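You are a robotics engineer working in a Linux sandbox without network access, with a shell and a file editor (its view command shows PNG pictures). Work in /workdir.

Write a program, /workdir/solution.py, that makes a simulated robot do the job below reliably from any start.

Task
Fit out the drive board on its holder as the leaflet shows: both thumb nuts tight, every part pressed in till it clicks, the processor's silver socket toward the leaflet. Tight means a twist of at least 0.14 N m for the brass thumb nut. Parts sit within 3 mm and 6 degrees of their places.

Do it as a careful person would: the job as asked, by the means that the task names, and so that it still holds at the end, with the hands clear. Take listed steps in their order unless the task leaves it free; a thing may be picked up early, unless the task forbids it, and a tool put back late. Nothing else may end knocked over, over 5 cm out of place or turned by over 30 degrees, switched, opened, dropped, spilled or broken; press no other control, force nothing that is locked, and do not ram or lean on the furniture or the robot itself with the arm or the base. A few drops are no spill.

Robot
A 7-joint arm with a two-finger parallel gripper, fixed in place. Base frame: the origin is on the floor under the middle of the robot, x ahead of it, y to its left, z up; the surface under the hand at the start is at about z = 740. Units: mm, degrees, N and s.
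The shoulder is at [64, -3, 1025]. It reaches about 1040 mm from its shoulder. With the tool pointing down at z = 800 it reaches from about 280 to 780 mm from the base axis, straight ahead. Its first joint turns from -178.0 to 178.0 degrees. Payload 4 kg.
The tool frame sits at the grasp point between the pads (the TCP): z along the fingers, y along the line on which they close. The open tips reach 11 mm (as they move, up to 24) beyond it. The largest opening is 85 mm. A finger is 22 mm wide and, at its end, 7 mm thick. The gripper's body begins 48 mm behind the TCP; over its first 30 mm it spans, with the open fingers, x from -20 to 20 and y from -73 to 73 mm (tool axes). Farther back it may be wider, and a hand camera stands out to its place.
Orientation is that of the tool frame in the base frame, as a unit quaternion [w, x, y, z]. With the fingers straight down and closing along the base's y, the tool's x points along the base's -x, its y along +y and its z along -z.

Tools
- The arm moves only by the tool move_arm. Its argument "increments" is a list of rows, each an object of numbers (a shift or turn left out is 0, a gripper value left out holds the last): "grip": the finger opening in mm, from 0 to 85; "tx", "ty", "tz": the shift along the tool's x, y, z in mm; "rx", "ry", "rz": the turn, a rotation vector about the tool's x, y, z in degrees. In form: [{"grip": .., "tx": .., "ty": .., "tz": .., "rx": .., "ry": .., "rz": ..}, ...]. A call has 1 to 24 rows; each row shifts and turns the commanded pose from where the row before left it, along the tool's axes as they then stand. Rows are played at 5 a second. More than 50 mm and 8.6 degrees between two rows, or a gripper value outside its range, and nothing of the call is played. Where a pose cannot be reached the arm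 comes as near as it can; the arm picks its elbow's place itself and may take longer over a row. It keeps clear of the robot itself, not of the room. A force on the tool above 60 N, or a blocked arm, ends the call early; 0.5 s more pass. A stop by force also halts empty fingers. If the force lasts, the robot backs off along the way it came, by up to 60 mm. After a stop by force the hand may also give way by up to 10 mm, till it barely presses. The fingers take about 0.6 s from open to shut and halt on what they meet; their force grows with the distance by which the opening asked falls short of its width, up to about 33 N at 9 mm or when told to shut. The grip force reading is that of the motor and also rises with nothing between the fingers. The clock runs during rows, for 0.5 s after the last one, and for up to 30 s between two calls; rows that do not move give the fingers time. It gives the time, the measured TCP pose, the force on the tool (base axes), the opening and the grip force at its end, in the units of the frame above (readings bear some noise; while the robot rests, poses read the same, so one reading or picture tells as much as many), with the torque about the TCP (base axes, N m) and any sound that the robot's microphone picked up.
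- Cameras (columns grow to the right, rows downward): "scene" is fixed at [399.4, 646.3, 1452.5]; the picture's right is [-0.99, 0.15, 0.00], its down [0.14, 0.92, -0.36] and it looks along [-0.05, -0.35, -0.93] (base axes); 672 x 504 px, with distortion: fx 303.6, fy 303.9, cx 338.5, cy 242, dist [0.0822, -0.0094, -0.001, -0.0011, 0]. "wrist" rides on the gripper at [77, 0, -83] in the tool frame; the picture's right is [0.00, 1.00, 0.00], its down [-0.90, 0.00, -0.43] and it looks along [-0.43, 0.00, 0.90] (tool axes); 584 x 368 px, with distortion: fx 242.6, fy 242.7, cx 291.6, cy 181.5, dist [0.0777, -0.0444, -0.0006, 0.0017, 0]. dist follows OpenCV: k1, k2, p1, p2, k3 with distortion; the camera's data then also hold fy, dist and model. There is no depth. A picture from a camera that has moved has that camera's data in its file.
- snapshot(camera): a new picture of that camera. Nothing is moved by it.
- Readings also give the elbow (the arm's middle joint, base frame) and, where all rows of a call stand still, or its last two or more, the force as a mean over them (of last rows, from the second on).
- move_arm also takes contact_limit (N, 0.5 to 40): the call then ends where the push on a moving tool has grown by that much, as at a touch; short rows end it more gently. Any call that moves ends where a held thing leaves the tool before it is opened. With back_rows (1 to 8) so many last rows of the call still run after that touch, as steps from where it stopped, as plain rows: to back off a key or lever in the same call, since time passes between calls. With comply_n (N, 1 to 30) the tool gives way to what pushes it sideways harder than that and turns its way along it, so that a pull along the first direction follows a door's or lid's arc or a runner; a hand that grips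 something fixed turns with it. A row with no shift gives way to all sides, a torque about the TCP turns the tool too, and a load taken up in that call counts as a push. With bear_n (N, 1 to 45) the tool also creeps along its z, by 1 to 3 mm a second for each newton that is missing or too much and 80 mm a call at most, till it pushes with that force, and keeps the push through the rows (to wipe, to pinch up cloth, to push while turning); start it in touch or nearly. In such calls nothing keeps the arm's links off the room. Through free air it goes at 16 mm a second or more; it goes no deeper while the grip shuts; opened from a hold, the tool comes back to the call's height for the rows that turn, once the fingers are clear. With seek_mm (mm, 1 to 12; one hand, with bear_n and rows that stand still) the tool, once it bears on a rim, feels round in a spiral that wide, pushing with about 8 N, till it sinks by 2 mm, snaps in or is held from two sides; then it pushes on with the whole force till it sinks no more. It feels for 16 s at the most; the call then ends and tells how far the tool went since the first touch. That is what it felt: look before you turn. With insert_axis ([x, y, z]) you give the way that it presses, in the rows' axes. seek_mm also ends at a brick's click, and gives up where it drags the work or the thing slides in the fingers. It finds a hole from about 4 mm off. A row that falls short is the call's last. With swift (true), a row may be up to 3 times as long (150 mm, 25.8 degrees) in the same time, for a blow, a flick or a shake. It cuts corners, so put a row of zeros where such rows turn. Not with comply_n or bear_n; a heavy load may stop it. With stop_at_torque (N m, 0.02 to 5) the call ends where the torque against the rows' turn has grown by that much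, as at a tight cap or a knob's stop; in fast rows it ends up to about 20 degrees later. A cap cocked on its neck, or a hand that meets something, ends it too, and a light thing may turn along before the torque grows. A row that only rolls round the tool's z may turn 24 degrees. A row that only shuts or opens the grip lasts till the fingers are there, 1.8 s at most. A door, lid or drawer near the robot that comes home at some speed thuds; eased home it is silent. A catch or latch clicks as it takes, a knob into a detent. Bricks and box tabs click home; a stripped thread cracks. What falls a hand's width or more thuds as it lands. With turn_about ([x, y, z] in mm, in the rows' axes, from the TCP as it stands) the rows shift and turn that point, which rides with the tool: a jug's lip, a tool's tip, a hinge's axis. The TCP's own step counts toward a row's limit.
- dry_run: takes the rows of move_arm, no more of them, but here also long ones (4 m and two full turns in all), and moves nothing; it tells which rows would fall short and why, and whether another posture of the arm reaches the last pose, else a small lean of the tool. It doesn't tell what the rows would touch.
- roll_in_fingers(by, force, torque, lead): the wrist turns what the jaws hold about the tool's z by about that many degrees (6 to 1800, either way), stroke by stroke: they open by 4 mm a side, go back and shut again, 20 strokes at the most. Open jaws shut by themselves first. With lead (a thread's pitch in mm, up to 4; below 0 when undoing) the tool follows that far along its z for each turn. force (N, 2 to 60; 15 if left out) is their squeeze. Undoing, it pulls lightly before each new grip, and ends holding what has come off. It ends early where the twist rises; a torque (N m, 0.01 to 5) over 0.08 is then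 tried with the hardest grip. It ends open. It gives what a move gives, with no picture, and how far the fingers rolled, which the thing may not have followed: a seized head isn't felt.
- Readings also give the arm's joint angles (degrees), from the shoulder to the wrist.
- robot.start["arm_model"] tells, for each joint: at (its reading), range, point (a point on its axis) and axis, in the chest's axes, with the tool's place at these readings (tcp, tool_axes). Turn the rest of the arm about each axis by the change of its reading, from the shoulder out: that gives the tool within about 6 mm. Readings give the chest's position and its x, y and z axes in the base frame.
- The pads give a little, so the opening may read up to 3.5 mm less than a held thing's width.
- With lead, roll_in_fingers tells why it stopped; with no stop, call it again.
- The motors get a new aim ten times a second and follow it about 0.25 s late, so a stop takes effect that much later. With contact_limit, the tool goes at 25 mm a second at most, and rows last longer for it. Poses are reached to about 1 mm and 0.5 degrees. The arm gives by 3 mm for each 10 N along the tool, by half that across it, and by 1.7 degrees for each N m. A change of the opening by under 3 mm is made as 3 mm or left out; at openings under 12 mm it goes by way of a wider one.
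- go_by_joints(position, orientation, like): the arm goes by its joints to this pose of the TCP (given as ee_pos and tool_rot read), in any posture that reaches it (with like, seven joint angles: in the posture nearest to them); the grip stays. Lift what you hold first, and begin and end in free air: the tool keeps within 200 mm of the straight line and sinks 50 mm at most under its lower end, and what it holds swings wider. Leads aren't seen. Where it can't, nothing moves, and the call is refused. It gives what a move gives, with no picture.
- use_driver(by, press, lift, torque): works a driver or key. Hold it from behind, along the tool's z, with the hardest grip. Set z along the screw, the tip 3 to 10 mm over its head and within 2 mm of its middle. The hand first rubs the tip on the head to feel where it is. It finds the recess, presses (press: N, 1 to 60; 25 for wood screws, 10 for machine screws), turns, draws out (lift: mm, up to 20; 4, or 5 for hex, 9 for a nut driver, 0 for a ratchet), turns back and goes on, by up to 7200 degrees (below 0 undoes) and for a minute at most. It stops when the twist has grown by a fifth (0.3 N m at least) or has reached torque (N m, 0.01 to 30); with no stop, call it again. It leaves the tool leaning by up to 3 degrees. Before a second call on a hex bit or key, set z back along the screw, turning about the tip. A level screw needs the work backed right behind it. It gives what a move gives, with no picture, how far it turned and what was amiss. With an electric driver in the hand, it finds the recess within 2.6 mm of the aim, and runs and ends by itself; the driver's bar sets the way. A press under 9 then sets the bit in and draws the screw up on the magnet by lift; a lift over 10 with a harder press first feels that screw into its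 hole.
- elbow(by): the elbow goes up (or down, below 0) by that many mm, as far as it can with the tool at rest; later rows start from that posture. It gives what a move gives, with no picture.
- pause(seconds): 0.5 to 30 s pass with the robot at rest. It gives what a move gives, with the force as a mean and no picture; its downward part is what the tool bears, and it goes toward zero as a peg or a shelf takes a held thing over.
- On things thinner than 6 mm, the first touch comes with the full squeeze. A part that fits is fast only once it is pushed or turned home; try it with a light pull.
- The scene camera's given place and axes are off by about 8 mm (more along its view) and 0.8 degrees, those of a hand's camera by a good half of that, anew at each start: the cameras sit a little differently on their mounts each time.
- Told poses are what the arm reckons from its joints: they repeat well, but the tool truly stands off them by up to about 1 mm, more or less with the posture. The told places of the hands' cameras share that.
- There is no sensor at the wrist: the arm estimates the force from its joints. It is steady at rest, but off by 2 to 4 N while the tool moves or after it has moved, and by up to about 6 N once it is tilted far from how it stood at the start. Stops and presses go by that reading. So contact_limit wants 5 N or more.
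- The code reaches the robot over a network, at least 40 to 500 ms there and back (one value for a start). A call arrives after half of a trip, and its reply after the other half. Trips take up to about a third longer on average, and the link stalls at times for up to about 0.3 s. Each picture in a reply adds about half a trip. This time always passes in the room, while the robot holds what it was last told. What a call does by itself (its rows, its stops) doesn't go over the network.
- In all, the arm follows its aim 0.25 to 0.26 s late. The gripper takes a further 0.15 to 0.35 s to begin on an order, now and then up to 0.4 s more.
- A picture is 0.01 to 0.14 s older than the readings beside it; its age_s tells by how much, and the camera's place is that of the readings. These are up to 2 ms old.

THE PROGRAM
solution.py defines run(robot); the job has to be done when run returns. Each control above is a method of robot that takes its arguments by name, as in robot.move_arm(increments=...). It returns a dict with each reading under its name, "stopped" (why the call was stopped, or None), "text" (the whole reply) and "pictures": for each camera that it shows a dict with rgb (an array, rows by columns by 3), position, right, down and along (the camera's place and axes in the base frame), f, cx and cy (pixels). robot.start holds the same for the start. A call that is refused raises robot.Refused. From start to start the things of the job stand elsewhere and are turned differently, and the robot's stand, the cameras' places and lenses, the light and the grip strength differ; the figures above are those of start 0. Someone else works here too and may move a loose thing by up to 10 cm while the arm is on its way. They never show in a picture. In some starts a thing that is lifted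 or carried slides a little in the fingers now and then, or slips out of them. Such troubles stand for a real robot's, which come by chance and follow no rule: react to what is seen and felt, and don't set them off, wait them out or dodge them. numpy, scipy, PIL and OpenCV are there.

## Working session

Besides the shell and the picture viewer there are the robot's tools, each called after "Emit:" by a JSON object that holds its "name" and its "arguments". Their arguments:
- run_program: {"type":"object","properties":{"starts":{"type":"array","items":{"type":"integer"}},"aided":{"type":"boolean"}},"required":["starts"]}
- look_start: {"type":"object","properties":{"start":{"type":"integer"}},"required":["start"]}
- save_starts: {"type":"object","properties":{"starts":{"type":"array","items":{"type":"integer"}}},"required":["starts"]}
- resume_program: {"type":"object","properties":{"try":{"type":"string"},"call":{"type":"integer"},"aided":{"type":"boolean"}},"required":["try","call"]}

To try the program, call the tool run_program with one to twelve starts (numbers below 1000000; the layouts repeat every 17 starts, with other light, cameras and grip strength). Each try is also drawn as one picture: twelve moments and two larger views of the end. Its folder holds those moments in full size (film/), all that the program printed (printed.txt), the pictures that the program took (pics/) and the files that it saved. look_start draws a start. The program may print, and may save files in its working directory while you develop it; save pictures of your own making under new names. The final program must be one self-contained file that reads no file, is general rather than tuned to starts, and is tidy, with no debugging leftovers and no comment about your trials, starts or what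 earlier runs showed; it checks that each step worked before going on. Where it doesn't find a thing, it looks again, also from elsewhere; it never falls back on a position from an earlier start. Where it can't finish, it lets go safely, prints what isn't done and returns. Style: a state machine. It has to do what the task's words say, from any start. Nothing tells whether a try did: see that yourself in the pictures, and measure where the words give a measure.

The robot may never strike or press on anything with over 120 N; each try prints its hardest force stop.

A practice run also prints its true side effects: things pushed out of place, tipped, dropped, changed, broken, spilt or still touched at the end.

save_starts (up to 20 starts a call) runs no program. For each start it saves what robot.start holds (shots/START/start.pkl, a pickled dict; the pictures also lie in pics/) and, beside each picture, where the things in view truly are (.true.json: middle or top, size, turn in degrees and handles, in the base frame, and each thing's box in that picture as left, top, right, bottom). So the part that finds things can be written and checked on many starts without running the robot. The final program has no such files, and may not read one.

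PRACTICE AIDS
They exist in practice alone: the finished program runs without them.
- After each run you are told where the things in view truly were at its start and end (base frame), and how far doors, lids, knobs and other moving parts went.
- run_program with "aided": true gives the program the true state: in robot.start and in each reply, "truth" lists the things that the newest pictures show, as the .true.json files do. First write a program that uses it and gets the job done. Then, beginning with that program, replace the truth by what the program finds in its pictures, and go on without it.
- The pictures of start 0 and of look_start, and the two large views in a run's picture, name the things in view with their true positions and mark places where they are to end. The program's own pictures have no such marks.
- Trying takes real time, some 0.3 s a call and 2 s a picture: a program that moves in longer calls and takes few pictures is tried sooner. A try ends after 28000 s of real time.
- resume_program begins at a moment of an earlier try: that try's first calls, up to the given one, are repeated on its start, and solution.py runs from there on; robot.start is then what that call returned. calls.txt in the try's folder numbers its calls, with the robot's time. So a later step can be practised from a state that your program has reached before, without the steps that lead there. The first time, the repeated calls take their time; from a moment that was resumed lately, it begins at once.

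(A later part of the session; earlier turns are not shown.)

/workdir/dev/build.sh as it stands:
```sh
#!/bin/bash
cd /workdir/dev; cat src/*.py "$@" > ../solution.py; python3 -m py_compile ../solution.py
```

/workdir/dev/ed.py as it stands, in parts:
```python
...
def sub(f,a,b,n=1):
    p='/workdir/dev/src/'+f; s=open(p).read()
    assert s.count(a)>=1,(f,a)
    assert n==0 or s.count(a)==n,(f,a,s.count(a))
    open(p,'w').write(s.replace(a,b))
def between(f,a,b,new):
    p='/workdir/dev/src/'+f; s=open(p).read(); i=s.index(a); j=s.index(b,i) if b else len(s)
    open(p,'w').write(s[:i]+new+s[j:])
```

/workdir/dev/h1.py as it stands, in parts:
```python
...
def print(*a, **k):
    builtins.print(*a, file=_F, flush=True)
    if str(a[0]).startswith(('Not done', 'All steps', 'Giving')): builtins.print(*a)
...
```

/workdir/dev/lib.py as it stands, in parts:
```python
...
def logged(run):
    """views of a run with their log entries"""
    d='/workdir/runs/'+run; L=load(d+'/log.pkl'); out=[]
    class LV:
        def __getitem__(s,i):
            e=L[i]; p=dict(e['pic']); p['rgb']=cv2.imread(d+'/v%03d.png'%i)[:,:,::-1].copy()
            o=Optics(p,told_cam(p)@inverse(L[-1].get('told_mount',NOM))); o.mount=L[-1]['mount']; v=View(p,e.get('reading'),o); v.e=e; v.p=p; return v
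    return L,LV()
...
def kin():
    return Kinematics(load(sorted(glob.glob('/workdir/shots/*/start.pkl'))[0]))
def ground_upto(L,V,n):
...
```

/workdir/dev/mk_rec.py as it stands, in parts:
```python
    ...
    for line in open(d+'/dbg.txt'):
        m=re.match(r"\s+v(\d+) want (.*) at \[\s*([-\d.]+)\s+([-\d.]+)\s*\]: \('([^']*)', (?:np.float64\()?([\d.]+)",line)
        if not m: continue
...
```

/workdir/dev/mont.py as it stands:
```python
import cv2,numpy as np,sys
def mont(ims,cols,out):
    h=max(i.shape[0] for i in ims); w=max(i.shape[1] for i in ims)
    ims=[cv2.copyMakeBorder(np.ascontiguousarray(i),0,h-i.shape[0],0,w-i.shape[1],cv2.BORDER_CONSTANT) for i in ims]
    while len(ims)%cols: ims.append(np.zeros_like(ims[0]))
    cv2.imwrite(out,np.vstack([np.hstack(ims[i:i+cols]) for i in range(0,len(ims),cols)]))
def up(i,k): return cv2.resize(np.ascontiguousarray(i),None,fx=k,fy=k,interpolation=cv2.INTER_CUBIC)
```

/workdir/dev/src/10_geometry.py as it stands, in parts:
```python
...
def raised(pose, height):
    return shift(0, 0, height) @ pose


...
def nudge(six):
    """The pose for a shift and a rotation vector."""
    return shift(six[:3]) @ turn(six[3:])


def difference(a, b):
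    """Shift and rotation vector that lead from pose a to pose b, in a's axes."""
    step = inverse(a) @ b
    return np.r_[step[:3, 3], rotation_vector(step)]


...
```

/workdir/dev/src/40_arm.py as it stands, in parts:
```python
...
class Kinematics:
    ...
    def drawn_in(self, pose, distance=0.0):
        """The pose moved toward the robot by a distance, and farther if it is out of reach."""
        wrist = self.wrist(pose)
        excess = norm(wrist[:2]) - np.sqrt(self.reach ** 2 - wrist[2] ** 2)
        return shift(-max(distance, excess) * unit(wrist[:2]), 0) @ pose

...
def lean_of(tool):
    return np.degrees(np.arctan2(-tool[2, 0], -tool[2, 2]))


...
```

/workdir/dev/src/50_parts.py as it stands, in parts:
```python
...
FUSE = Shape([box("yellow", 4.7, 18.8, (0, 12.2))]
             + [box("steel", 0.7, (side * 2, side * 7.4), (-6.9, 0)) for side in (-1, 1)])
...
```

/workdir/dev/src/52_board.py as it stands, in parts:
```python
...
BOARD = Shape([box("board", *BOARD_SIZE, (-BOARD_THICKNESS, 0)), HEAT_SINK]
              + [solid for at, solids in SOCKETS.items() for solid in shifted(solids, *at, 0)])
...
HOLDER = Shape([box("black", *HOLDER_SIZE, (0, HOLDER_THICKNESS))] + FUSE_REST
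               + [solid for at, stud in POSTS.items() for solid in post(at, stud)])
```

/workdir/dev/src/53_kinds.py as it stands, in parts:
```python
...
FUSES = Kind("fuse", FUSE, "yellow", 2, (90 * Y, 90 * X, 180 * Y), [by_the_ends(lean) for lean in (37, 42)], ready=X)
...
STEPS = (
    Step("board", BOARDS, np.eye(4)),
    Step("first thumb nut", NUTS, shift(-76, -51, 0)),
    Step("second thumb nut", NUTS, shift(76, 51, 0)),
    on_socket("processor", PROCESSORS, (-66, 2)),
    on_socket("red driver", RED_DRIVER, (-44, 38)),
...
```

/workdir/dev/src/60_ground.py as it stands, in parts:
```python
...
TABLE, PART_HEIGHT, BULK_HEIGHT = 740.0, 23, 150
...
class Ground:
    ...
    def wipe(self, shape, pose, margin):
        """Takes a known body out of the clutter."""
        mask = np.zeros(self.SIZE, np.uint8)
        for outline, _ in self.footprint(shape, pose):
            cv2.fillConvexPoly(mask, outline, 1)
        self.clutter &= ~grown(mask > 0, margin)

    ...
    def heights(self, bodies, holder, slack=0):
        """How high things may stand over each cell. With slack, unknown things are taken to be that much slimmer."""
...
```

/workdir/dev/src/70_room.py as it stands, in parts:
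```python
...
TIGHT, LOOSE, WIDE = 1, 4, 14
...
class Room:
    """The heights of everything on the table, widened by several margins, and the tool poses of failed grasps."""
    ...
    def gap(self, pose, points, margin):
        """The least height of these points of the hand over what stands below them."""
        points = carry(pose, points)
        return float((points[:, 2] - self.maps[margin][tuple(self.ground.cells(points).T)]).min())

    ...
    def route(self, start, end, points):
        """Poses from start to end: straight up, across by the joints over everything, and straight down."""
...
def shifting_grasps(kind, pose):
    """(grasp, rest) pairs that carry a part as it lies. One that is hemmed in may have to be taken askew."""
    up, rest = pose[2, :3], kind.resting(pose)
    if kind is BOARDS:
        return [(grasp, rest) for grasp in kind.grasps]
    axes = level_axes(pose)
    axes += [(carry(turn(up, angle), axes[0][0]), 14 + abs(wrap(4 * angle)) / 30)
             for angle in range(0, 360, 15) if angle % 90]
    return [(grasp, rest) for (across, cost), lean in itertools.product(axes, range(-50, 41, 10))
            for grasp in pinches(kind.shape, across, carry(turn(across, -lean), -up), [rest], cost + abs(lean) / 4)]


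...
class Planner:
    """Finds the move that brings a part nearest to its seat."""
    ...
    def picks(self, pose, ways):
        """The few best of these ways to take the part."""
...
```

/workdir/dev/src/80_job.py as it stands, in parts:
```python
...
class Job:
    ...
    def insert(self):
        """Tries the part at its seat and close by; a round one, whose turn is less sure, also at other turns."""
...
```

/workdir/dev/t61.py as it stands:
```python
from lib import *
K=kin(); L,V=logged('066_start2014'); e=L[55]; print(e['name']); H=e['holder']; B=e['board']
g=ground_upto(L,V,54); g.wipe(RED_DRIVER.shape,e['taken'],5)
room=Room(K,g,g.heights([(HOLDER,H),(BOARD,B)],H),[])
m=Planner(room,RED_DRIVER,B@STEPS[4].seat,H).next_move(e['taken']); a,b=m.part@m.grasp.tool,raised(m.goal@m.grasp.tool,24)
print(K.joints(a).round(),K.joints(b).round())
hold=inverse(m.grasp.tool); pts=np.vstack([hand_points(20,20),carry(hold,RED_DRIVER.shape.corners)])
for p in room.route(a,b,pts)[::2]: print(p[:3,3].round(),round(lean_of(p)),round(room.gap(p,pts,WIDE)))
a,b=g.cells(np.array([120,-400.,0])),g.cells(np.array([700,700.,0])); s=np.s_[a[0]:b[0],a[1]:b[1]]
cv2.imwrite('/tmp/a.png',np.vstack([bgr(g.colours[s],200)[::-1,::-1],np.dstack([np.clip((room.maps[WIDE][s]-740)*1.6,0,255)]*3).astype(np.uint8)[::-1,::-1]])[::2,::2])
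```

```bash
cd /workdir/dev; sed -n 318,350p src/80_job.py; cat src/50_parts.py; cat t59.py; cat ed.py; cat lib.py
```

```text
            self.note(self.look_at(self.move.goal[:3, 3], WIDE_VIEW))
            self.move = self.choose_move()
        return self.pick

    def choose_move(self):
        kind = self.step.kind
        self.ground.wipe(kind.shape, self.part, 5)
        self.ground.remember()
        for slack in (0, 2, 5):
            self.room = self.map_room(slack)
            room = self.map_room(slack, with_board=False) if kind is BOARDS else self.room
            move = Planner(room, kind, self.seat, self.holder).next_move(self.part, self.turn_known)
            if move:
                return move
        raise GiveUp(f"there is no way to take the {self.step.name}")

    def pick(self):
        """Looks at the part once more, since someone may have moved it, and takes it."""
        kind, grasp, part = self.step.kind, self.move.grasp, self.move.part
        view = self.look_at(carry(part, kind.shape.middle), WIDE_VIEW - 50 if kind is BOARDS else CLOSE_UP,
                            spread_for(grasp.width), like=part @ grasp.tool)
        part = self.still_there(view, part)
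        if part is None:
            return self.find
        self.take(part, np.ptp(carry(part, kind.shape.corners)[:, 2]) < 8)
        if kind is BOARDS:
            self.board = None
            self.room = self.map_room()
        elif self.move.to_seat:
            self.hold = shift(self.slide(self.look())[0] * X) @ self.hold
        if self.move.to_seat:
            return self.align
        return self.read_pins if not self.turn_known and on_end(part) and shows_pins(grasp) else self.set_down
# ---------------------------------------------------------------------------
# The kit. A part's frame has its origin where it sits on its socket and the board's axes when seated.
# ---------------------------------------------------------------------------

def pin_rows(material, x, count, length, half=0.5):
    return [box(material, (side * x - half, side * x + half), (y - 1.1 * half, y + 1.1 * half), (-length, 0))
            for side in (-1, 1) for y in (np.arange(count) - (count - 1) / 2) * 2.54]


def headers(x, length):
    return [solid for side in (-x, x) for solid in (box("black", (side - 1.25, side + 1.25), length, (0, 2.5)),
                                                    box("solder", (side - 0.85, side + 0.85), length - 1, (4, 4.4)))]


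def driver_shape(colour):
    fins = [box(colour, 10, (y - 0.7, y + 0.7), (6.22, 15.9)) for y in np.arange(-2, 3) * 3.15]
    return Shape([box(colour, 15.2, 20.3, (2.5, 4)), box(colour, 10, 14, (4, 6.2))]
                 + [box(colour + " groove", 10, 14, (6.2, 6.22))] + fins
                 + headers(6.35, 20.3) + pin_rows("pin", 6.35, 8, 6.4))


def wedges(diameter, z):
    rim = np.roll(disc("gleam", diameter, z, sides=20, phase=9)[1], 1, axis=0)
    return [("gleam", np.vstack([np.zeros(2), np.roll(rim, -i, axis=0)[:3]]), z) for i in range(0, 20, 2)]


NUT = Shape([disc("brass", 21, (5.4, 14), sides=20, phase=9), disc("brass", 12, (0, 5.38), sides=20, phase=9),
             disc("black", 5.8, (14.02, 14.04)), disc("black", 5.8, (-0.02, 0))]
            + wedges(21, (14, 14.02)) + wedges(21, (5.38, 5.4)))
BUZZER = Shape([disc("black", 17, (0, 12), sides=20, phase=9), disc("gold", 3, (12, 12.02), sides=8)]
               + pin_rows("steel", 3.8, 4, 6))
THIN_PINNED_BUZZER = Shape(BUZZER.solids[:2] + pin_rows("steel", 3.8, 4, 6, 0.25))
KNOB = Shape([disc("grey", 18.7, (0, 15.7), sides=20, phase=9), disc("black", 14.6, (15.7, 16), sides=20),
              disc("black", 7, (-0.02, 0))])
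RELAY = Shape([box("orange", 15.3, 18.8, (0, 15.3))] + pin_rows("steel", 5.1, 5, 6.6))
FUSE = Shape([box("yellow", 4.7, 18.8, (0, 12.2))]
             + [box("steel", 0.7, (side * 2, side * 7.4), (-6.9, 0)) for side in (-1, 1)])
TERMINAL = Shape([box("green", 20.7, 11.9, (0, 13.7)), box("green", 17.7, 7.5, (-7.9, 0))]
                 + [box("black", (x - 1.8, x + 1.8), (side * 6.0, side * 5.95), (3.5, 8.2))
                    for x in (-7, 0, 7) for side in (-1, 1)]
                 + [disc("steel", 4, (13.7, 14.1), (x, 0), 8) for x in (-7, 0, 7)])
PROCESSOR = Shape([box("blue", 17.8, 42.7, (2.5, 4)), box("steel", 11, (-13.3, 5), (4, 7.2)),
                   box("steel", 7.7, (13.9, 22.8), (4, 7.4)), box("steel", 3.5, (-19.3, -16.1), (4, 5))]
                  + headers(7.62, 38) + [box("pin", (side * 7.3, side * 7.9), 36, (-6.6, 0)) for side in (-1, 1)])

from lib import *
K=kin()
for run,n in (('066_start2016',113),('066_start2016',119),('066_start2016',126)):
    L,V=logged(run); e=L[n]; H=e['holder']; B=e['board']; part=e['taken']
    T=inverse(part)@told_cam(e['pic'])@inverse(NOM)
    print(T[:3,:3].round(2).tolist())
g=ground_upto(L,V,112); g.wipe(FUSE,L[113]['taken'],5)
room=Room(K,g,g.heights([(HOLDER,H),(BOARD,B)],H),[])
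P=Planner(room,FUSES,B@STEPS[9].seat,H)
for c,gr,pt,rest in P.picks(L[113]['taken'],shifting_grasps): print(round(c,1),gr.width,(gr.tool@shift(0,0,tip_reach(gr.width)))[:3,3],gr.tool[:3,1],round(lean_of(pt@gr.tool)))
import sys
def sub(f,a,b,n=1):
    p='/workdir/dev/src/'+f; s=open(p).read()
    assert s.count(a)>=1,(f,a)
    assert n==0 or s.count(a)==n,(f,a,s.count(a))
    open(p,'w').write(s.replace(a,b))
def between(f,a,b,new):
    p='/workdir/dev/src/'+f; s=open(p).read(); i=s.index(a); j=s.index(b,i) if b else len(s)
    open(p,'w').write(s[:i]+new+s[j:])
import glob,pickle,os,sys,time,json
for _f in sorted(glob.glob('/workdir/dev/src/*.py')): exec(compile(open(_f).read(),_f,'exec'))
from scipy.optimize import least_squares
from mont import mont,up
np.set_printoptions(suppress=True,precision=2,linewidth=170)
def told_cam(p):
    R=np.array([p['right'],p['down'],p['along']],float).T; u,_,vt=np.linalg.svd(R)
    T=np.eye(4); T[:3,:3]=u@vt; T[:3,3]=p['position']; return T
def told_tool(p):
    q=p['tool_rot']; T=np.eye(4); T[:3,:3]=Rotation.from_quat([*q[1:],q[0]]).as_matrix(); T[:3,3]=p['ee_pos']; return T
NOM=shift(76.8,0,-83.3)@turn(Y,-25.5)@turn(Z,90)
def norm_img(rgb):
    im=rgb.astype(np.float32); s=im[:200:3,::3].reshape(-1,3)
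    l=s.mean(1); sat=(s.max(1)-s.min(1))/(l+1)
    ok=(l>0.6*np.percentile(l,95))&(sat<0.3)
    return im/np.median(s[ok],0)
def show(patch,k=5):
    h,w=patch.image.shape[:2]
    model=patch.image-patch.residual.reshape(h,w,3)
    im=np.hstack([patch.image,model,0.7+patch.residual.reshape(h,w,3)*1.5])
    return up(np.clip(im*170,0,255).astype(np.uint8)[:,:,::-1],k)
MOUNT0=shift(3.29,2.99,-5.88)@NOM@turn([-0.13,-0.18,0.17])
def lens_of(p,d=(-0.29,-0.79,-1.08)):
    l=Lens(p); l.focal=l.focal+d[0]; l.centre=l.centre+d[1:3]; return l
def cam0(p): return told_cam(p)@inverse(NOM)@MOUNT0
def load(f): return pickle.load(open(f,'rb'))
def ortho(im,lens,pose,xr,yr,z,k):
    xs=np.arange(xr[0],xr[1],1/k); ys=np.arange(yr[1],yr[0],-1/k); gx,gy=np.meshgrid(xs,ys)
    u=lens.project(carry(pose,np.dstack([gx,gy,gx*0+z]))).astype(np.float32)
    o=cv2.remap(im,u,None,cv2.INTER_CUBIC); o[u[...,1]>215]=0; return o
def fit_shape(make,q,views,pose0,free=None,iters=12,step=0.25,margin=9,per_view=0.25,out=None,posefn=None,npose=0,gap0=3):
    """make(q)->Shape; views: sights; pose = posefn(q) or pose0. Each view may shift by per_view mm (sigma)."""
    q=np.array(q,float); free=list(range(len(q))) if free is None else free
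    PF=posefn or (lambda q:pose0)
    off=np.zeros((len(views),2)); q0=q.copy()
    def pv(k,q,o): return shift(views[k].eye[:2,:3].T@o)@PF(q)
    for it in range(iters):
        sh=make(q); n=len(free); N=n+2*len(views); A=np.zeros((N,N)); b=np.zeros(N); cost=0; pts=[]
        var=[]
        for i in free:
            d=np.zeros(len(q)); d[i]=step; var.append([(make(q+s*d),q+s*d) for s in (1,-1)])
        for k,v in enumerate(views):
            pt=Patch(v,sh,pv(k,q,off[k]),margin)
            if not pt.usable: continue
            cost+=pt.compare(pv(k,q,off[k]),gap0 if it<iters/2 else 1.5); pts.append(pt)
            def dr(s,pose): return pt.window.painted([(s,v.eye@pose)]+pt.others,pt.order,pt.colours,pt.background).reshape(-1,3)
            S=[(dr(a[0],pv(k,a[1],off[k]))-dr(c[0],pv(k,c[1],off[k])))/(2*step) for a,c in var]
            S+=[(dr(sh,pv(k,q,off[k]+e))-dr(sh,pv(k,q,off[k]-e)))/0.5 for e in np.eye(2)*0.25]
            S=np.stack(S,-1); W=(S/(1+pt.errors[:,None,None])).reshape(-1,n+2)/MISFIT**2
            idx=list(range(n))+[n+2*k,n+2*k+1]
            A[np.ix_(idx,idx)]+=W.T@S.reshape(-1,n+2); b[idx]+=W.T@pt.residual.ravel()
        A[n:,n:]+=np.eye(N-n)/per_view**2; b[n:]-=off.ravel()/per_view**2
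        A[:n,:n]+=np.eye(n)*2; b[:n]-=0.3*(q-q0)[free]
        d=np.linalg.solve(A,b)*1.3; d=np.clip(d,-0.8,0.8); q[free]+=d[:n]; off+=d[n:].reshape(-1,2)
    print('cost',round(cost),'q',q.round(2),'off',np.abs(off).mean().round(2))
    return q,pts
RUNS={s:glob.glob(f'/workdir/runs/02[345]_start{s}')[0] for s in range(17)}
def views_of(s,pre,optics=None):
    P=[load(f) for f in sorted(glob.glob(f'{RUNS[s]}/{pre}[0-9]*.pkl'))]; o=optics or Optics(P[0]); V=[View(p,o) for p in P]
    for v,p in zip(V,P): v.p=p
    return V
def bgr(im,k=170): return np.clip(im*k,0,255).astype(np.uint8)[:,:,::-1]

def optics_of(s):
    o=Optics(load(RUNS[s]+'/s0.pkl')); o.mount,H=load(f'/workdir/dev/cal_{s}.pkl'); return o,H
KINDS={'nut':NUTS,'processor':PROCESSORS,'red':RED_DRIVER,'purple':PURPLE_DRIVER,'white':WHITE_DRIVER,'relay':RELAYS,'buzzer':BUZZERS,'fuse':FUSES,'terminal':TERMINALS,'knob':KNOBS}
def kind_of(name): return next((k for n,k in KINDS.items() if n in name),None)

def logged(run):
    """views of a run with their log entries"""
    d='/workdir/runs/'+run; L=load(d+'/log.pkl'); out=[]
    class LV:
        def __getitem__(s,i):
            e=L[i]; p=dict(e['pic']); p['rgb']=cv2.imread(d+'/v%03d.png'%i)[:,:,::-1].copy()
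            o=Optics(p,told_cam(p)@inverse(L[-1].get('told_mount',NOM))); o.mount=L[-1]['mount']; v=View(p,e.get('reading'),o); v.e=e; v.p=p; return v
    return L,LV()
def lab(im,t):
    im=np.ascontiguousarray(im); cv2.putText(im,str(t),(2,12),0,0.42,(0,0,255),1); return im
def grid(ims,n):
    h=max(i.shape[0] for i in ims); w=max(i.shape[1] for i in ims)
    ims=[cv2.copyMakeBorder(i,0,h-i.shape[0],0,w-i.shape[1],0) for i in ims]; ims+=[ims[0]*0]*(-len(ims)%n)
    return np.vstack([np.hstack(ims[i:i+n]) for i in range(0,len(ims),n)])

def kin():
    return Kinematics(load(sorted(glob.glob('/workdir/shots/*/start.pkl'))[0]))
def ground_upto(L,V,n):
    g=Ground(); H=L[n]['holder']
    for i in range(n+1):
        e=L[i]
        if e['name'] in ('look_over_table','examine','leads','plan') or (e['name']=='measure_holder' and i<13):
            b=[(HOLDER,H)]+([(BOARD,e['board'])] if e['board'] is not None else [])
            g.add(V[i],b); g.wipe(HOLDER,H,4)
        if e['board'] is not None: g.wipe(BOARD,e['board'],6)
        if e['name']=='find_board' and g.leaflet is None: g.find_leaflet(H)
    return g
```

```bash
cd /workdir/dev; cat src/60_ground.py; cat lg2.sh lg.sh; cat t56.py
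```

```text
# ---------------------------------------------------------------------------
# The table, on a millimetre grid
# ---------------------------------------------------------------------------

TABLE, PART_HEIGHT, BULK_HEIGHT = 740.0, 23, 150
# How far to the right of the holder's middle the next workplace begins.
NEIGHBOUR_DISTANCE = 305
# The leaflet leans back on a stand behind the holder. A piece of its foot is drawn behind parts that lie close to it.
LEAFLET_LENGTH, LEAFLET_SLOPE, LEAFLET_TOP = 420, 1.75, 280
LEAFLET_FOOT = Shape([box("white", 90, (-2, 45), (0, 3))])


def on_table(point):
    return np.array([*point[:2], TABLE])


class Ground:
    """A mosaic of the table, where it is not bare, and how high things stand on it."""

    CORNER, SIZE, LEVEL = np.array([100.0, -500.0]), (1000, 1400), TABLE + 7

    def __init__(self):
        self.colours = np.ones(self.SIZE + (3,), np.float32)
        self.clutter = np.ones(self.SIZE, bool)
        self.sharpness = np.zeros(self.SIZE, np.float32)
        self.former_light = np.zeros(self.SIZE, np.float32)
        self.leaflet, self.stand = None, np.zeros(self.SIZE, np.float32)

    def cells(self, points):
        return np.clip(np.round(points[..., :2] - self.CORNER), 0, np.subtract(self.SIZE, 1)).astype(int)

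    def spot(self, row, column):
        return on_table(self.CORNER + (row, column))

    def footprint(self, shape, pose):
        """The cells under each solid of a body, as outlines for OpenCV, with the solid's top."""
        for corners in np.split(carry(pose, shape.corners), shape.first[1:]):
            yield cv2.convexHull(self.cells(corners)[:, ::-1].astype(np.int32)), corners[len(corners) // 2:, 2].mean()

    def wipe(self, shape, pose, margin):
        """Takes a known body out of the clutter."""
        mask = np.zeros(self.SIZE, np.uint8)
        for outline, _ in self.footprint(shape, pose):
            cv2.fillConvexPoly(mask, outline, 1)
        self.clutter &= ~grown(mask > 0, margin)

    def add(self, view, bodies=()):
        """Enters a picture, apart from what the known bodies cover in it."""
        usable = ~grown(view.silhouette(bodies), 2)
        usable[FREE_ROWS:] = False
        rows, columns = [np.arange(2, size, 5) + corner for size, corner in zip(self.SIZE, self.CORNER)]
        grid = np.dstack(np.broadcast_arrays(rows[:, None], columns, self.LEVEL))
        distance = np.linalg.norm(grid - view.camera[:3, 3], axis=2)
        coarse = np.dstack([view.pixels(grid), (view.camera[2, 3] - self.LEVEL) / distance, distance])
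        fine = cv2.resize(coarse.astype(np.float32), self.SIZE[::-1], interpolation=cv2.INTER_LINEAR)
        pixels, steepness = np.ascontiguousarray(fine[..., :2]), fine[..., 2]
        sharpness = steepness ** 3 / fine[..., 3]
        seen, busy = [cv2.remap(mask.astype(np.float32), pixels, None, cv2.INTER_LINEAR) > share
                      for mask, share in ((usable, 0.9), (view.busy, 0.5))]
        seen &= steepness > 0.62
        overhead = steepness > 0.87
        self.clutter[seen] = (busy & (self.clutter | overhead) & (self.stand == 0))[seen]
        better = seen & (overhead | (sharpness > self.sharpness))
        self.colours[better] = cv2.remap(view.ratio, pixels, None, cv2.INTER_LINEAR)[better]
        self.sharpness[better] = sharpness[better]

    def remember(self):
        """Notes how light the bare table is, so that what falls on it later stands out."""
        self.former_light = np.minimum(self.colours.mean(2), 1) * ~grown(self.clutter, 8)

    def solid(self):
        """The clutter without its specks and hairlines."""
        return opened(self.clutter, 3) > 0

    def find_leaflet(self, holder):
        """Finds the middle of the leaflet's foot, a long light edge behind the holder, and enters its stand."""
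        light, found = self.colours.mean(2), []
        grid = np.dstack(np.broadcast_arrays(np.arange(-450, 451, 3), np.arange(160, 270)[:, None], 0))
        for yaw in np.arange(-10, 10.1, 0.5):
            cells = tuple(np.moveaxis(self.cells(carry(holder @ turn(Z, yaw), grid)), -1, 0))
            strip, unseen = light[cells], self.sharpness[cells][2:-2] == 0
            rise = np.where(unseen, 0.2, np.tanh((strip[4:] - strip[:-4]) / 0.2) * (strip[:-4] > 0.6))
            score = cv2.blur(rise, (LEAFLET_LENGTH // 3, 1), borderType=cv2.BORDER_CONSTANT)
            found.append((score.max(), holder @ turn(Z, yaw) @ shift(grid[2:-2].reshape(-1, 3)[score.argmax()])))
        self.leaflet = max(found, key=lambda entry: entry[0])[1]
        along, behind = self.coordinates(self.leaflet)
        self.stand = np.minimum(LEAFLET_SLOPE * behind + 8, LEAFLET_TOP)
        self.stand *= (behind > -2) & (abs(along) < LEAFLET_LENGTH / 2 + 10)
        self.clutter &= self.stand == 0

    def bulky(self):
        """The clutter that is too large to be loose parts."""
        solid = opened(closed(self.clutter, 3), 5)
        _, labels, stats, _ = cv2.connectedComponentsWithStats(solid)
        return (stats[:, 4] > 1700)[labels] & (solid > 0)

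    def candidates(self, colour, holder, centre, reach):
        """Spots where something small lies; those that are new or of that colour, and near the centre, come first."""
        new = np.clip((self.former_light - self.colours.mean(2) - 0.03) / 0.1, 0, 1)
        weight = new + (0.1 + likeness(self.colours, colour)) * (self.clutter & (self.sharpness > 0))
        weight *= self.stand == 0
        score = cv2.GaussianBlur(weight, (0, 0), 6) - 1.5 * cv2.blur(weight, (61, 61))
        along, behind = self.coordinates(holder)
        from_robot = np.hypot(*self.coordinates(np.eye(4)))
        zone = (np.hypot(along, behind) < 520) & (from_robot > 240)
        peaks = np.argwhere((score > 0.02) & (score >= cv2.dilate(score, np.ones((29, 29)))) & zone)
        foreign = (along > NEIGHBOUR_DISTANCE) | (self.coordinates(self.leaflet)[1] > 10) | (from_robot < 280)
        foreign |= grown(self.bulky(), 12)

        def promise(cell):
            return score[cell] * (0.1 if foreign[cell] else 1) / (1 + (apart(self.spot(*cell), centre) / reach) ** 6)

        return [self.spot(*cell) for cell in sorted(map(tuple, peaks), key=promise, reverse=True)]

    def middle(self, spot, colour, radius):
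        """The middle of the thing at or near a spot; None where the table is bare. A white one may show in pieces."""
        low, gap = np.maximum(self.cells(spot) - 40, 0), 13 if colour == "white" else 3
        near = np.s_[low[0]:low[0] + 81, low[1]:low[1] + 81]
        _, labels, stats, _ = cv2.connectedComponentsWithStats(opened(closed(self.clutter[near], gap), 3))
        cells, centre = np.argwhere((labels > 0) & (stats[:, 4] > 50)[labels]), self.cells(spot) - low
        distances = np.linalg.norm(cells - centre, axis=1)
        if not (distances < 20).any():
            return None
        centre = cells[distances.argmin()]
        cells = np.argwhere(labels == labels[tuple(centre)])
        weights = 1 + 0.5 * likeness(self.colours[near], colour)[tuple(cells.T)]
        for _ in range(10):
            centre = np.average(cells, 0, weights * (np.linalg.norm(cells - centre, axis=1) < radius) + 1e-9)
        return self.spot(*(low + centre))

    def hints(self, spot, colour):
        """Whether some of a material's colour shows at a spot."""
        row, column = np.maximum(self.cells(spot) - 10, 0)
        return likeness(self.colours[row:row + 21, column:column + 21], colour).mean() > 0.04

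    def heights(self, bodies, holder, slack=0):
        """How high things may stand over each cell. With slack, unknown things are taken to be that much slimmer."""
        solid = self.solid()
        heights = TABLE + np.where(self.bulky(), BULK_HEIGHT, PART_HEIGHT * solid).astype(np.float32)
        heights = cv2.erode(heights, np.ones((2 * slack + 1,) * 2))
        tops = [entry for shape, pose in bodies for entry in self.footprint(shape, pose)]
        known = np.zeros_like(heights)
        for outline, top in sorted(tops, key=lambda entry: entry[1]):
            cv2.fillConvexPoly(known, outline, top)
        if holder is not None:
            neighbours = BULK_HEIGHT * (grown(solid, 10 - slack) & (self.coordinates(holder)[0] > NEIGHBOUR_DISTANCE))
            known = np.maximum(known, TABLE + np.maximum(self.stand, neighbours))
        return np.maximum(heights, known).astype(np.float32)

    def coordinates(self, frame):
        """Each cell's x and y in a level frame."""
        rows, columns = np.ogrid[:self.SIZE[0], :self.SIZE[1]]
        x, y = np.float32(rows + self.CORNER[0] - frame[0, 3]), np.float32(columns + self.CORNER[1] - frame[1, 3])
        return [x * np.float32(frame[0, axis]) + y * np.float32(frame[1, axis]) for axis in (0, 1)]

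    def plates(self, mask, size, fill=np.asarray):
        """Poses of the rectangles of about that size in a mask of the grid, the best match first."""
        mask = opened(closed(mask[::2, ::2], 3, cv2.MORPH_ELLIPSE), 3, cv2.MORPH_ELLIPSE)
        solid = np.zeros_like(mask)
        for contour in cv2.findContours(mask, cv2.RETR_EXTERNAL, cv2.CHAIN_APPROX_SIMPLE)[0]:
            cv2.fillPoly(solid, [fill(contour)], 1)
        solid, found = opened(solid, 29, cv2.MORPH_ELLIPSE), []
        for contour in cv2.findContours(solid, cv2.RETR_EXTERNAL, cv2.CHAIN_APPROX_NONE)[0]:
            corners = 2 * cv2.boxPoints(cv2.minAreaRect(contour))[:, ::-1]
            long, short = sorted([corners[1] - corners[0], corners[2] - corners[1]], key=norm, reverse=True)
            mismatch = np.abs(np.array([norm(long), norm(short)]) / size - 1).max()
            if mismatch < 0.2:
                found.append((mismatch, shift(self.spot(*corners.mean(0))) @ turn(Z, bearing(long))))
        return [pose for _, pose in sorted(found, key=lambda entry: entry[0])]

    def holders(self):
        return self.plates((self.colours.mean(2) < 0.6) & (colourfulness(self.colours) < 0.15), HOLDER_SIZE)

    def boards(self):
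        """Green plates, and then the hulls of green patches, since glare may eat into the board's outline."""
        green = greenness(self.colours) > 0.05
        return self.plates(green, BOARD_SIZE) + self.plates(green, BOARD_SIZE, cv2.convexHull)


def likeness(image, material):
    """From 0 to 1, how well each pixel goes with a material's hue. Glare and shade change little of that."""
    light = image.mean(2)
    if material in ("black", "white"):
        return np.clip((0.75 - light) / 0.2, 0, 1) * np.clip((0.35 - colourfulness(image)) / 0.2, 0, 1)
    hue = np.float32(MATERIALS[material][0])
    tint, wanted = image - light[..., None], hue - hue.mean()
    strength = np.linalg.norm(tint, axis=2) + 1e-6
    agreement = tint @ wanted / (strength * norm(wanted))
    return np.exp((agreement - 1) / 0.03) * np.clip(strength / (0.5 * norm(wanted)), 0, 1) ** 2


def greenness(image):
    return image[..., 1] - (image[..., 0] + image[..., 2]) / 2


#!/bin/bash
W=${W:-140} /workdir/dev/lg.sh "$@" | grep -v "^ insert\|^ roll\|^ push\|slide\|^ gripped\|align share\|heard snap\|^ lay_board\|^ leave_on\|dropped on purpose\|recover\|^ table\|^ pins\|refit (\|^ holder\|survey board\|measure_holder"
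#!/bin/bash
# compact log: lg.sh run from-pattern to-pattern
grep -v "text [0-9.]* joints allow[^/]*$" /workdir/runs/$1/dbg.txt | sed -E 's/np\.float64\(([^)]*)\)/\1/g; s/array\(//g; s/ +/ /g; s/\[ /[/g; s/ \]/]/g; s/0\. /0 /g; s/0\.\]/0]/g' | sed -n "/${2:-.}/,/${3:-XXXX}/p" | cut -c1-${W:-150}
from lib import *
ims=[]
for d in sorted(glob.glob(f'/workdir/runs/{sys.argv[1]}_start*')):
    F=sorted(glob.glob(d+'/pics/*_wrist.png'),key=lambda f:int(os.path.basename(f).split('_')[0]))[-14:]
    best=None
    for f in F:
        im=cv2.imread(f); g=greenness(im[:200,:,::-1]/im[:200].mean())>0.08
        m=opened(closed(g,9),15)>0
        if m.any():
            r,c=np.where(m); s=m.sum()*(1 if r.min()>2 and r.max()<196 and c.min()>2 and c.max()<580 else 0.2)
            if best is None or s>best[0]*0.8: best=(s,im,int(r.mean()),int(c.mean()),f)
    _,im,r,c,f=best; c=np.clip(c,130,454)
    ims.append(lab(up(im[10:210,c-130:c+130],1.5) if 0 else cv2.resize(im[10:210,c-130:c+130],None,fx=1.5,fy=1.5,interpolation=cv2.INTER_CUBIC),d[-4:]+' '+os.path.basename(f)))
cv2.imwrite('/tmp/a.png',grid(ims,4))
```

```bash
cd /workdir/dev; rm -rf src_old10; cp -r src src_old10; grep -n "import" src/10_geometry.py; cat > /tmp/e.py <<'EOF'
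import sys; sys.path.insert(0,'/workdir/dev')
from ed import *
between('70_room.py','    def route(self','    def free_spots','''    def route(self, start, end, points):
        """Poses from start to end: straight up, across by the joints in a low arch, and straight down."""
        sweep = self.kinematics.sweep(start, end)
        shares = np.linspace(0, 1, len(sweep))
        sweep = [raised(pose, start[2, 3] + share * (end[2, 3] - start[2, 3]) - pose[2, 3])
                 for pose, share in zip(sweep, shares)]
        best = np.inf, None
        for inward in (0, 50, 110):
            path = [self.kinematics.drawn_in(pose, inward * np.sin(np.pi * share))
                    for pose, share in zip(sweep, shares)]
            levels = self.arch(path, points)
            if levels.max() < best[0] - 25:
                best = levels.max(), [self.kinematics.drawn_in(raised(pose, max(0, level - pose[2, 3])))
                                      for pose, level in zip(path, levels)]
            if levels.max() < TABLE + 130:
                break
        path = best[1]
        return path[:1] * (2 if path[0][2, 3] > start[2, 3] + 2 else 0) + path[1:] + path[-1:] + [end]

    def arch(self, path, points):
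        """The least height for each pose of a path. It rises well before an obstacle and has no dips."""
        levels = np.full(len(path), TABLE)
        for index, (a, b) in enumerate(zip(path, path[1:])):
            for share in np.linspace(0, 1, 5):
                pose = a @ nudge(difference(a, b) * share)
                lift, near = 10 - self.gap(pose, points, WIDE), np.s_[max(0, index - 2):index + 4]
                if lift > 0:
                    levels[near] = np.maximum(levels[near], pose[2, 3] + lift)
        return np.minimum(np.maximum.accumulate(levels), np.maximum.accumulate(levels[::-1])[::-1])

''')
EOF
python3 /tmp/e.py; OMP_NUM_THREADS=1 python3 t61.py; OMP_NUM_THREADS=1 python3 t59.py
```

```text
8:import contextlib
9:import functools
10:import itertools
11:from collections import namedtuple
13:import cv2
14:import numpy as np
15:from scipy.spatial.transform import Rotation
pick
[-45.  52.   0. 107. -51.  55. -24.] [  20.   74.    0.   55.   50.   89. -135.]
[ 453. -116.  865.] 44 10
[449. -99. 865.] 43 75
[437. -75. 865.] 39 73
[426. -65. 809.] 33 15
[421. -67. 809.] 24 13
[428. -77. 809.] 12 11
[450. -90. 809.] -5 10
[485. -98. 809.] -22 10
[533. -95. 809.] -37 12
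[588. -76. 808.] -49 15
[642. -38. 805.] -59 18
[642. -38. 787.] -59 1
[[-0.0, -0.0, 1.0], [-1.0, 0.0, -0.0], [-0.0, -1.0, -0.0]]
[[-0.0, 0.0, 1.0], [-1.0, 0.0, -0.0], [-0.0, -1.0, 0.0]]
[[-0.01, -0.0, 1.0], [-1.0, 0.0, -0.01], [-0.0, -1.0, -0.0]]
9.9 19.1 [ 1.83 -0.    2.65] [-0.  0. -1.] 0
14.6 19.1 [-0.08  1.51  2.65] [-0.  0. -1.] 10
19.5 19.1 [-0.08 -4.55  2.65] [-0.  0. -1.] -10
17.9 22.8 [ 1.83 -1.    2.65] [-0.    0.26 -0.97] 0
17.9 22.8 [1.83 1.   2.65] [-0.   -0.26 -0.97] 0
```

```bash
cd /workdir/runs; grep -H "plan fuse: put" 05*/dbg.txt 06*/dbg.txt | sed -E 's/ +/ /g; s/from.*//' | awk '{k=$1; sub(/\/dbg.txt.*/,"",k); w[k]=w[k]" "$7} END{for(k in w) print k, w[k]}' | sort | awk '{s=$1; sub(/.*start/,"",s); print s%17, $0}' | sort -n | awk '$0 ~ /w19.1|w2[0-9]/'
```

```text
(no output)
```

```bash
cd /workdir/runs; for f in 05*/dbg.txt 06*/dbg.txt; do s=${f%%/*}; n=${s##*start}; w=$(grep "plan fuse" $f | grep -o "\(put\|FIT\) c[0-9]* w[0-9.]*" | awk '{printf "%s/%s ", $1,$3}'); echo "$((n%17)) $s $w"; done | sort -n | grep "w19.1\|w2[0-9]"; echo; for f in 05*/dbg.txt 06*/dbg.txt; do grep -c "plan fuse" $f; done | sort -n | uniq -c
```

```text
1 058_start103 put/w19.1 
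1 066_start2024 put/w19.1 
4 062_start208 put/w19.1 
5 058_start107 put/w19.1 
5 062_start209 put/w19.1 
7 061_start75 put/w24.1 put/w24.1 
9 062_start213 put/w19.1 put/w19.1 put/w19.1 FIT/w18.8 
9 066_start2015 put/w19.1 put/w18.8 
10 058_start180 put/w19.1 put/w19.1 put/w19.1 
10 062_start214 put/w19.1 put/w18.8 
10 066_start2016 put/w19.1 put/w19.1 put/w19.1 put/w19.1 
16 058_start169 put/w19.1 
16 066_start2022 put/w19.1 

     13 0
     12 1
     17 2
      4 3
      3 4
      1 5
```

```bash
cd /workdir/dev; for r in 058_start103 066_start2024 062_start208 062_start209 066_start2022 062_start213 062_start214 066_start2015 061_start75; do echo "== $r"; W=120 ./lg.sh $r "plan fuse" "Fitted: fuse" | grep "plan\|gripped\|Interr\|want fuse" | cut -c1-110; done
```

```text
== 058_start103
[1520] plan fuse: put c22 w19.1 lean -20>-20 from [815.91 190.14] to [741.71 -22.02]
 gripped 13.2 23 [0.59 -0.38 0 -0 -0 -0.15]
 v119 want fuse at [742.3 -19.53]: ('fuse', 0.18, 'up', [-1., 0., 0]))
[1551] plan fuse: FIT c-1 w18.8 lean 42>-48 from [745.48 -22.56] to [669.98 122.21]
 gripped 18.9 18 [-0.03 0 0.1 0 0.23 0]
== 066_start2024
[1645] plan fuse: put c23 w19.1 lean -10>-10 from [814.6 188.77] to [761.72 -22.02]
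 gripped 13.1 40 [0.11 0.16 0 0 -0 0.11]
 v124 want fuse at [761.85 -21.52]: ('fuse', 0.24, 'up', [-1., 0., 0]))
[1671] plan fuse: FIT c-1 w18.8 lean 42>-48 from [764.73 -24.81] to [668.65 122.24]
 gripped 18.8 39 [-0.29 0 0.14 0 0.04 -0]
== 062_start208
[1418] plan fuse: put c15 w19.1 lean 10>10 from [707.81 -119.92] to [681.89 -38.15]
 gripped 18.7 29 [-0.31 -0.06 0 0 -0 0.04]
 v112 want fuse at [679.45 -41.68]: ('fuse', 0.14, 'up', [-1., 0., 0]))
[1453] plan fuse: FIT c-1 w18.8 lean 42>-48 from [682.46 -38.49] to [716.26 73.86]
 gripped 18.7 29 [-0.5 0 0.16 -0 -0.23 -0]
== 062_start209
[1665] plan fuse: put c24 w19.1 lean 10>10 from [742.35 -34.22] to [641.7 102.03]
 gripped 13.0 30 [1.78 0.25 0 -0 -0 -0.18]
 v127 want fuse at [642.26 101.13]: ('fuse', 0.19, 'up', [-1., 0., 0]))
[1697] plan fuse: FIT c-0 w18.8 lean 42>-48 from [645.14 104.56] to [618.69 174.09]
 gripped 18.7 36 [0.49 -0 -0.04 -0 -0.16 -0]
== 066_start2022
[1336] plan fuse: put c15 w19.1 lean -10>-10 from [757.85 215.34] to [701.87 298.12]
 gripped 18.7 28 [0.08 0.34 0 -0 0 -0.19]
 v113 want fuse at [698.28 301.74]: ('fuse', 0.16, 'up', [-1., 0., 0]))
[1355] plan fuse: FIT c-1 w18.8 lean 42>-48 from [702.36 297.81] to [620.09 74.24]
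 gripped 18.7 28 [0.41 -0 0.12 0 0.09 -0]
== 062_start213
[1554] plan fuse: put c14 w19.1 lean -0>-0 from [631.01 -49.51] to [602.26 1.38]
Interrupted: stopped in row 1: the held thing left the tool; the commanded pose is now the measured one
 v118 want fuse at [625.14 -48.49]: ('fuse', 0.13, 'up', [-1., 0., 0]))
[1610] plan fuse: put c28 w19.1 lean -0>-0 from [620.62 -48.05] to [621.95 21.79]
 gripped 13.2 31 [1.98 -0.26 0 -0 0 -0.09]
Interrupted: stopped in row 2: the held thing left the tool; the commanded pose is now the measured one
 v124 want fuse at [611.96 -44.85]: ('fuse', 0.16, 'up', [-1., 0., 0]))
[1682] plan fuse: put c14 w19.1 lean -0>-0 from [607.74 -43.98] to [598.13 -41.88]
 gripped 18.8 31 [-0.12 0.18 0 0 -0 0.18]
 v128 want fuse at [600.34 -39.07]: ('fuse', 0.14, 'up', [-1., 0., 0]))
[1718] plan fuse: FIT c2 w18.8 lean 42>-48 from [597.4 -42.08] to [617.99 124.55]
 gripped 18.8 31 [0.2 -0 -0.44 -0 -0.26 -0]
== 062_start214
[1537] plan fuse: put c10 w19.1 lean -0>-0 from [593.03 -95.85] to [601.63 -82.09]
Interrupted: the fingers did not close on the fuse
 v125 want fuse at [598.39 -95.96]: ('fuse', 0.23, 'up', [-1., 0., 0]))
[1588] plan fuse: put c8 w18.8 lean -0>-0 from [603.33 -94.37] to [641.51 -42.18]
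 gripped 19.1 41 [-0.11 0 0.18 0 0 0]
 v128 want fuse at [638.22 -38.34]: ('fuse', 0.21, 'up', [-1., 0., 0]))
[1610] plan fuse: FIT c-1 w18.8 lean 42>-48 from [640.67 -41.79] to [619.19 73.67]
 gripped 18.9 42 [0.01 -0 -0.17 0 0.25 0]
== 066_start2015
[1605] plan fuse: put c14 w19.1 lean -0>-0 from [632.19 -50.84] to [602.25 1.4]
 gripped 13.1 27 [1.68 0.26 0 -0 -0 -0.01]
Interrupted: stopped in row 8: the held thing left the tool; the commanded pose is now the measured one
 v118 want fuse at [647.48 23.52]: ('fuse', 0.15, 'up', [-1., 0., 0]))
[1697] plan fuse: put c2 w18.8 lean -0>-0 from [651.91 22.67] to [642.14 38.44]
 gripped 18.9 28 [0.21 0 0.07 0 -0.13 0]
 v122 want fuse at [638.03 41.09]: ('fuse', 0.18, 'up', [-1., 0., 0]))
[1723] plan fuse: FIT c-1 w18.8 lean 42>-48 from [641.67 38.72] to [618.37 121.76]
 gripped 18.9 29 [0.31 -0 -0.15 0 0.02 0]
Interrupted: stopped in row 15: the held thing left the tool; the commanded pose is now the measured one
 v131 want fuse at [557.71 -82.23]: ('fuse', 0.15, 'up', [-1., 0., 0]))
[1813] plan fuse: FIT c-1 w18.8 lean 42>-48 from [555.57 -86.18] to [618.37 121.76]
 gripped 18.9 28 [0.6 -0 -0.41 0 0.03 0]
== 061_start75
[1983] plan fuse: put c44 w24.1 lean -50>-50 from [600.77 -173.59] to [688.19 694.79]
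 gripped 22.8 32 [0.21 -0.23 -0.39 0 0.06 -0.03]
 v133 want fuse at [682.37 694.08]: ('fuse', 0.13, 'up', [-1., 0., 0]))
[2031] plan fuse: put c43 w24.1 lean -50>-50 from [689.07 695.27] to [582.13 478.42]
 gripped 22.8 32 [0.39 0.1 0.17 -0 0.12 -0.07]
 v136 want fuse at [577.39 481.77]: ('fuse', 0.22, 'up', [-1., 0., 0]))
[2071] plan fuse: FIT c-1 w18.8 lean 42>-48 from [581.99 478.38] to [568.1 24.33]
 gripped 18.9 33 [-0.07 0 0.1 0 0.35 -0]
```

```bash
cd /workdir/dev; cat > t62.py <<'EOF'
from lib import *
K=kin(); old=shifting_grasps
def new(kind,pose):
    return [(g._replace(cost=g.cost+25*g.tool[2,1]**2),r) for g,r in old(kind,pose)]
for run in sys.argv[1:]:
    L,V=logged(run); n=next(i for i,e in enumerate(L) if e['step']==9 and e['name']=='pick'); e=L[n]; H=e['holder']; B=e['board']
    g=ground_upto(L,V,n-1); g.wipe(FUSE,e['taken'],5); print(run,e['taken'][:3,3])
    for slack in (0,2):
        room=Room(K,g,g.heights([(HOLDER,H),(BOARD,B)],H,slack),[])
        P=Planner(room,FUSES,B@STEPS[9].seat,H)
        for w in (old,new):
            print('  ',slack,w.__name__[:3],[(round(c),gr.width,round(np.degrees(np.arcsin(abs(gr.tool[2,1])))),round(lean_of(pt@gr.tool))) for c,gr,pt,rest in P.picks(e['taken'],w)])
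EOF
(OMP_NUM_THREADS=1 python3 t62.py 066_start2016 066_start2024 062_start208 > /tmp/o1 &  OMP_NUM_THREADS=1 python3 t62.py 062_start209 066_start2022 062_start213 > /tmp/o2; wait); cat /tmp/o1 /tmp/o2 | sed 's/np.float64//g'
```

```text
066_start2016 [593.77 -94.87 742.35]
   0 shi [(10, (19.1), 90, 0), (15, (19.1), 90, 10), (20, (19.1), 90, -10), (18, (22.8), 75, 0), (18, (22.8), 75, 0)]
   0 new [(25, (21.3), 15, 0), (26, (21.3), 15, 0), (30, (21.3), 15, 10), (32, (21.3), 15, -10), (31, (24.1), 30, 0)]
   2 shi [(10, (19.1), 90, 0), (18, (19.1), 90, -10), (15, (19.1), 90, 10), (18, (22.8), 75, 0), (18, (22.8), 75, 0)]
   2 new [(20, (21.3), 15, 0), (21, (21.3), 15, 0), (25, (21.3), 15, 10), (27, (21.3), 15, -10), (26, (24.1), 30, 0)]
066_start2024 [814.6  188.77 742.35]
   0 shi [(22, (18.8), 0, 40), (22, (18.8), 0, -40), (22, (19.1), 90, 10), (22, (19.1), 90, -10), (22, (19.1), 90, 20)]
   0 new [(22, (18.8), 0, 40), (22, (18.8), 0, -40), (24, (18.8), 0, -50), (32, (21.3), 15, 20), (32, (21.3), 15, -20)]
   2 shi [(22, (18.8), 0, 40), (22, (18.8), 0, -40), (22, (19.1), 90, 10), (22, (19.1), 90, -10), (22, (19.1), 90, 20)]
   2 new [(22, (18.8), 0, 40), (22, (18.8), 0, -40), (24, (18.8), 0, -50), (32, (21.3), 15, 20), (32, (21.3), 15, -20)]
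062_start208 [ 707.81 -119.92  742.35]
   0 shi [(17, (19.1), 90, 0), (15, (19.1), 90, 10), (23, (22.8), 75, 0), (20, (19.1), 90, 20), (25, (24.9), 60, 0)]
   0 new [(42, (19.1), 90, 0), (46, (24.1), 30, 20), (43, (25.4), 45, 0), (44, (24.9), 60, 0), (44, (25.4), 45, 10)]
   2 shi [(16, (19.1), 90, 0), (15, (19.1), 90, 10), (23, (22.8), 75, 0), (20, (19.1), 90, 20), (25, (24.9), 60, 0)]
   2 new [(41, (19.1), 90, 0), (45, (24.1), 30, 20), (42, (25.4), 45, 0), (46, (24.1), 30, -20), (44, (24.9), 60, 0)]
062_start209 [742.35 -34.22 742.35]
   0 shi [(20, (19.1), 90, 10), (24, (22.8), 75, 0), (20, (19.1), 90, 20), (26, (24.9), 60, 0), (27, (24.1), 30, 0)]
   0 new [(33, (24.1), 30, 0), (41, (25.4), 45, 0), (42, (25.4), 45, 10), (45, (19.1), 90, 10), (45, (24.9), 60, 0)]
   2 shi [(18, (19.1), 90, 0), (20, (19.1), 90, 10), (24, (22.8), 75, 0), (20, (19.1), 90, 20), (26, (24.9), 60, 0)]
   2 new [(28, (21.3), 15, 0), (32, (24.1), 30, 0), (42, (24.1), 30, 10), (40, (25.4), 45, 0), (43, (19.1), 90, 0)]
066_start2022 [757.85 215.34 742.35]
   0 shi [(15, (19.1), 90, -10), (20, (19.1), 90, -20), (23, (22.8), 75, -10), (23, (22.8), 75, -10), (26, (22.8), 75, 10)]
   0 new [(27, (21.3), 15, -10), (27, (21.3), 15, 10), (28, (21.3), 15, 10), (28, (21.3), 15, -10), (30, (21.3), 15, -20)]
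   2 shi [(15, (19.1), 90, -10), (20, (19.1), 90, -20), (23, (22.8), 75, -10), (23, (22.8), 75, -10), (26, (22.8), 75, 10)]
   2 new [(27, (21.3), 15, -10), (27, (21.3), 15, 10), (28, (21.3), 15, 10), (28, (21.3), 15, -10), (30, (21.3), 15, -20)]
062_start213 [631.01 -49.51 742.35]
   0 shi [(10, (19.1), 90, 0), (15, (19.1), 90, 10), (18, (22.8), 75, 0), (18, (22.8), 75, 0), (20, (19.1), 90, 20)]
   0 new [(31, (21.3), 15, -10), (28, (24.1), 30, 0), (32, (24.1), 30, 0), (37, (24.1), 30, -10), (37, (24.1), 30, 10)]
   2 shi [(10, (19.1), 90, 0), (15, (19.1), 90, 10), (21, (19.1), 90, -10), (18, (22.8), 75, 0), (18, (22.8), 75, 0)]
   2 new [(28, (21.3), 15, 0), (31, (21.3), 15, -10), (31, (24.1), 30, 0), (28, (24.1), 30, 0), (37, (24.1), 30, -10)]
```

```bash
cd /workdir/dev; cat > /tmp/e.py <<'EOF'
import sys; sys.path.insert(0,'/workdir/dev')
from ed import *
sub('70_room.py','''    """(grasp, rest) pairs that carry a part as it lies. One that is hemmed in may have to be taken askew."""
''','''    """(grasp, rest) pairs that carry a part as it lies. One that is hemmed in may have to be taken askew.

    The pads ride over a flat fuse's thin blades, so closing toward them is the last choice."""
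''')
sub('70_room.py','''             for angle in range(0, 360, 15) if angle % 90]
    return''','''             for angle in range(0, 360, 15) if angle % 90]
    axes = [(axis, cost + 25 * axis[2] ** 2 * (kind is FUSES)) for axis, cost in axes]
    return''')
EOF
python3 /tmp/e.py; ./build.sh h1.py; python3 -c "
for s in range(2025,2060): print(s,s%17,end=' | ')"
```

```text
2025 2 | 2026 3 | 2027 4 | 2028 5 | 2029 6 | 2030 7 | 2031 8 | 2032 9 | 2033 10 | 2034 11 | 2035 12 | 2036 13 | 2037 14 | 2038 15 | 2039 16 | 2040 0 | 2041 1 | 2042 2 | 2043 3 | 2044 4 | 2045 5 | 2046 6 | 2047 7 | 2048 8 | 2049 9 | 2050 10 | 2051 11 | 2052 12 | 2053 13 | 2054 14 | 2055 15 | 2056 16 | 2057 0 | 2058 1 | 2059 2 | 
```

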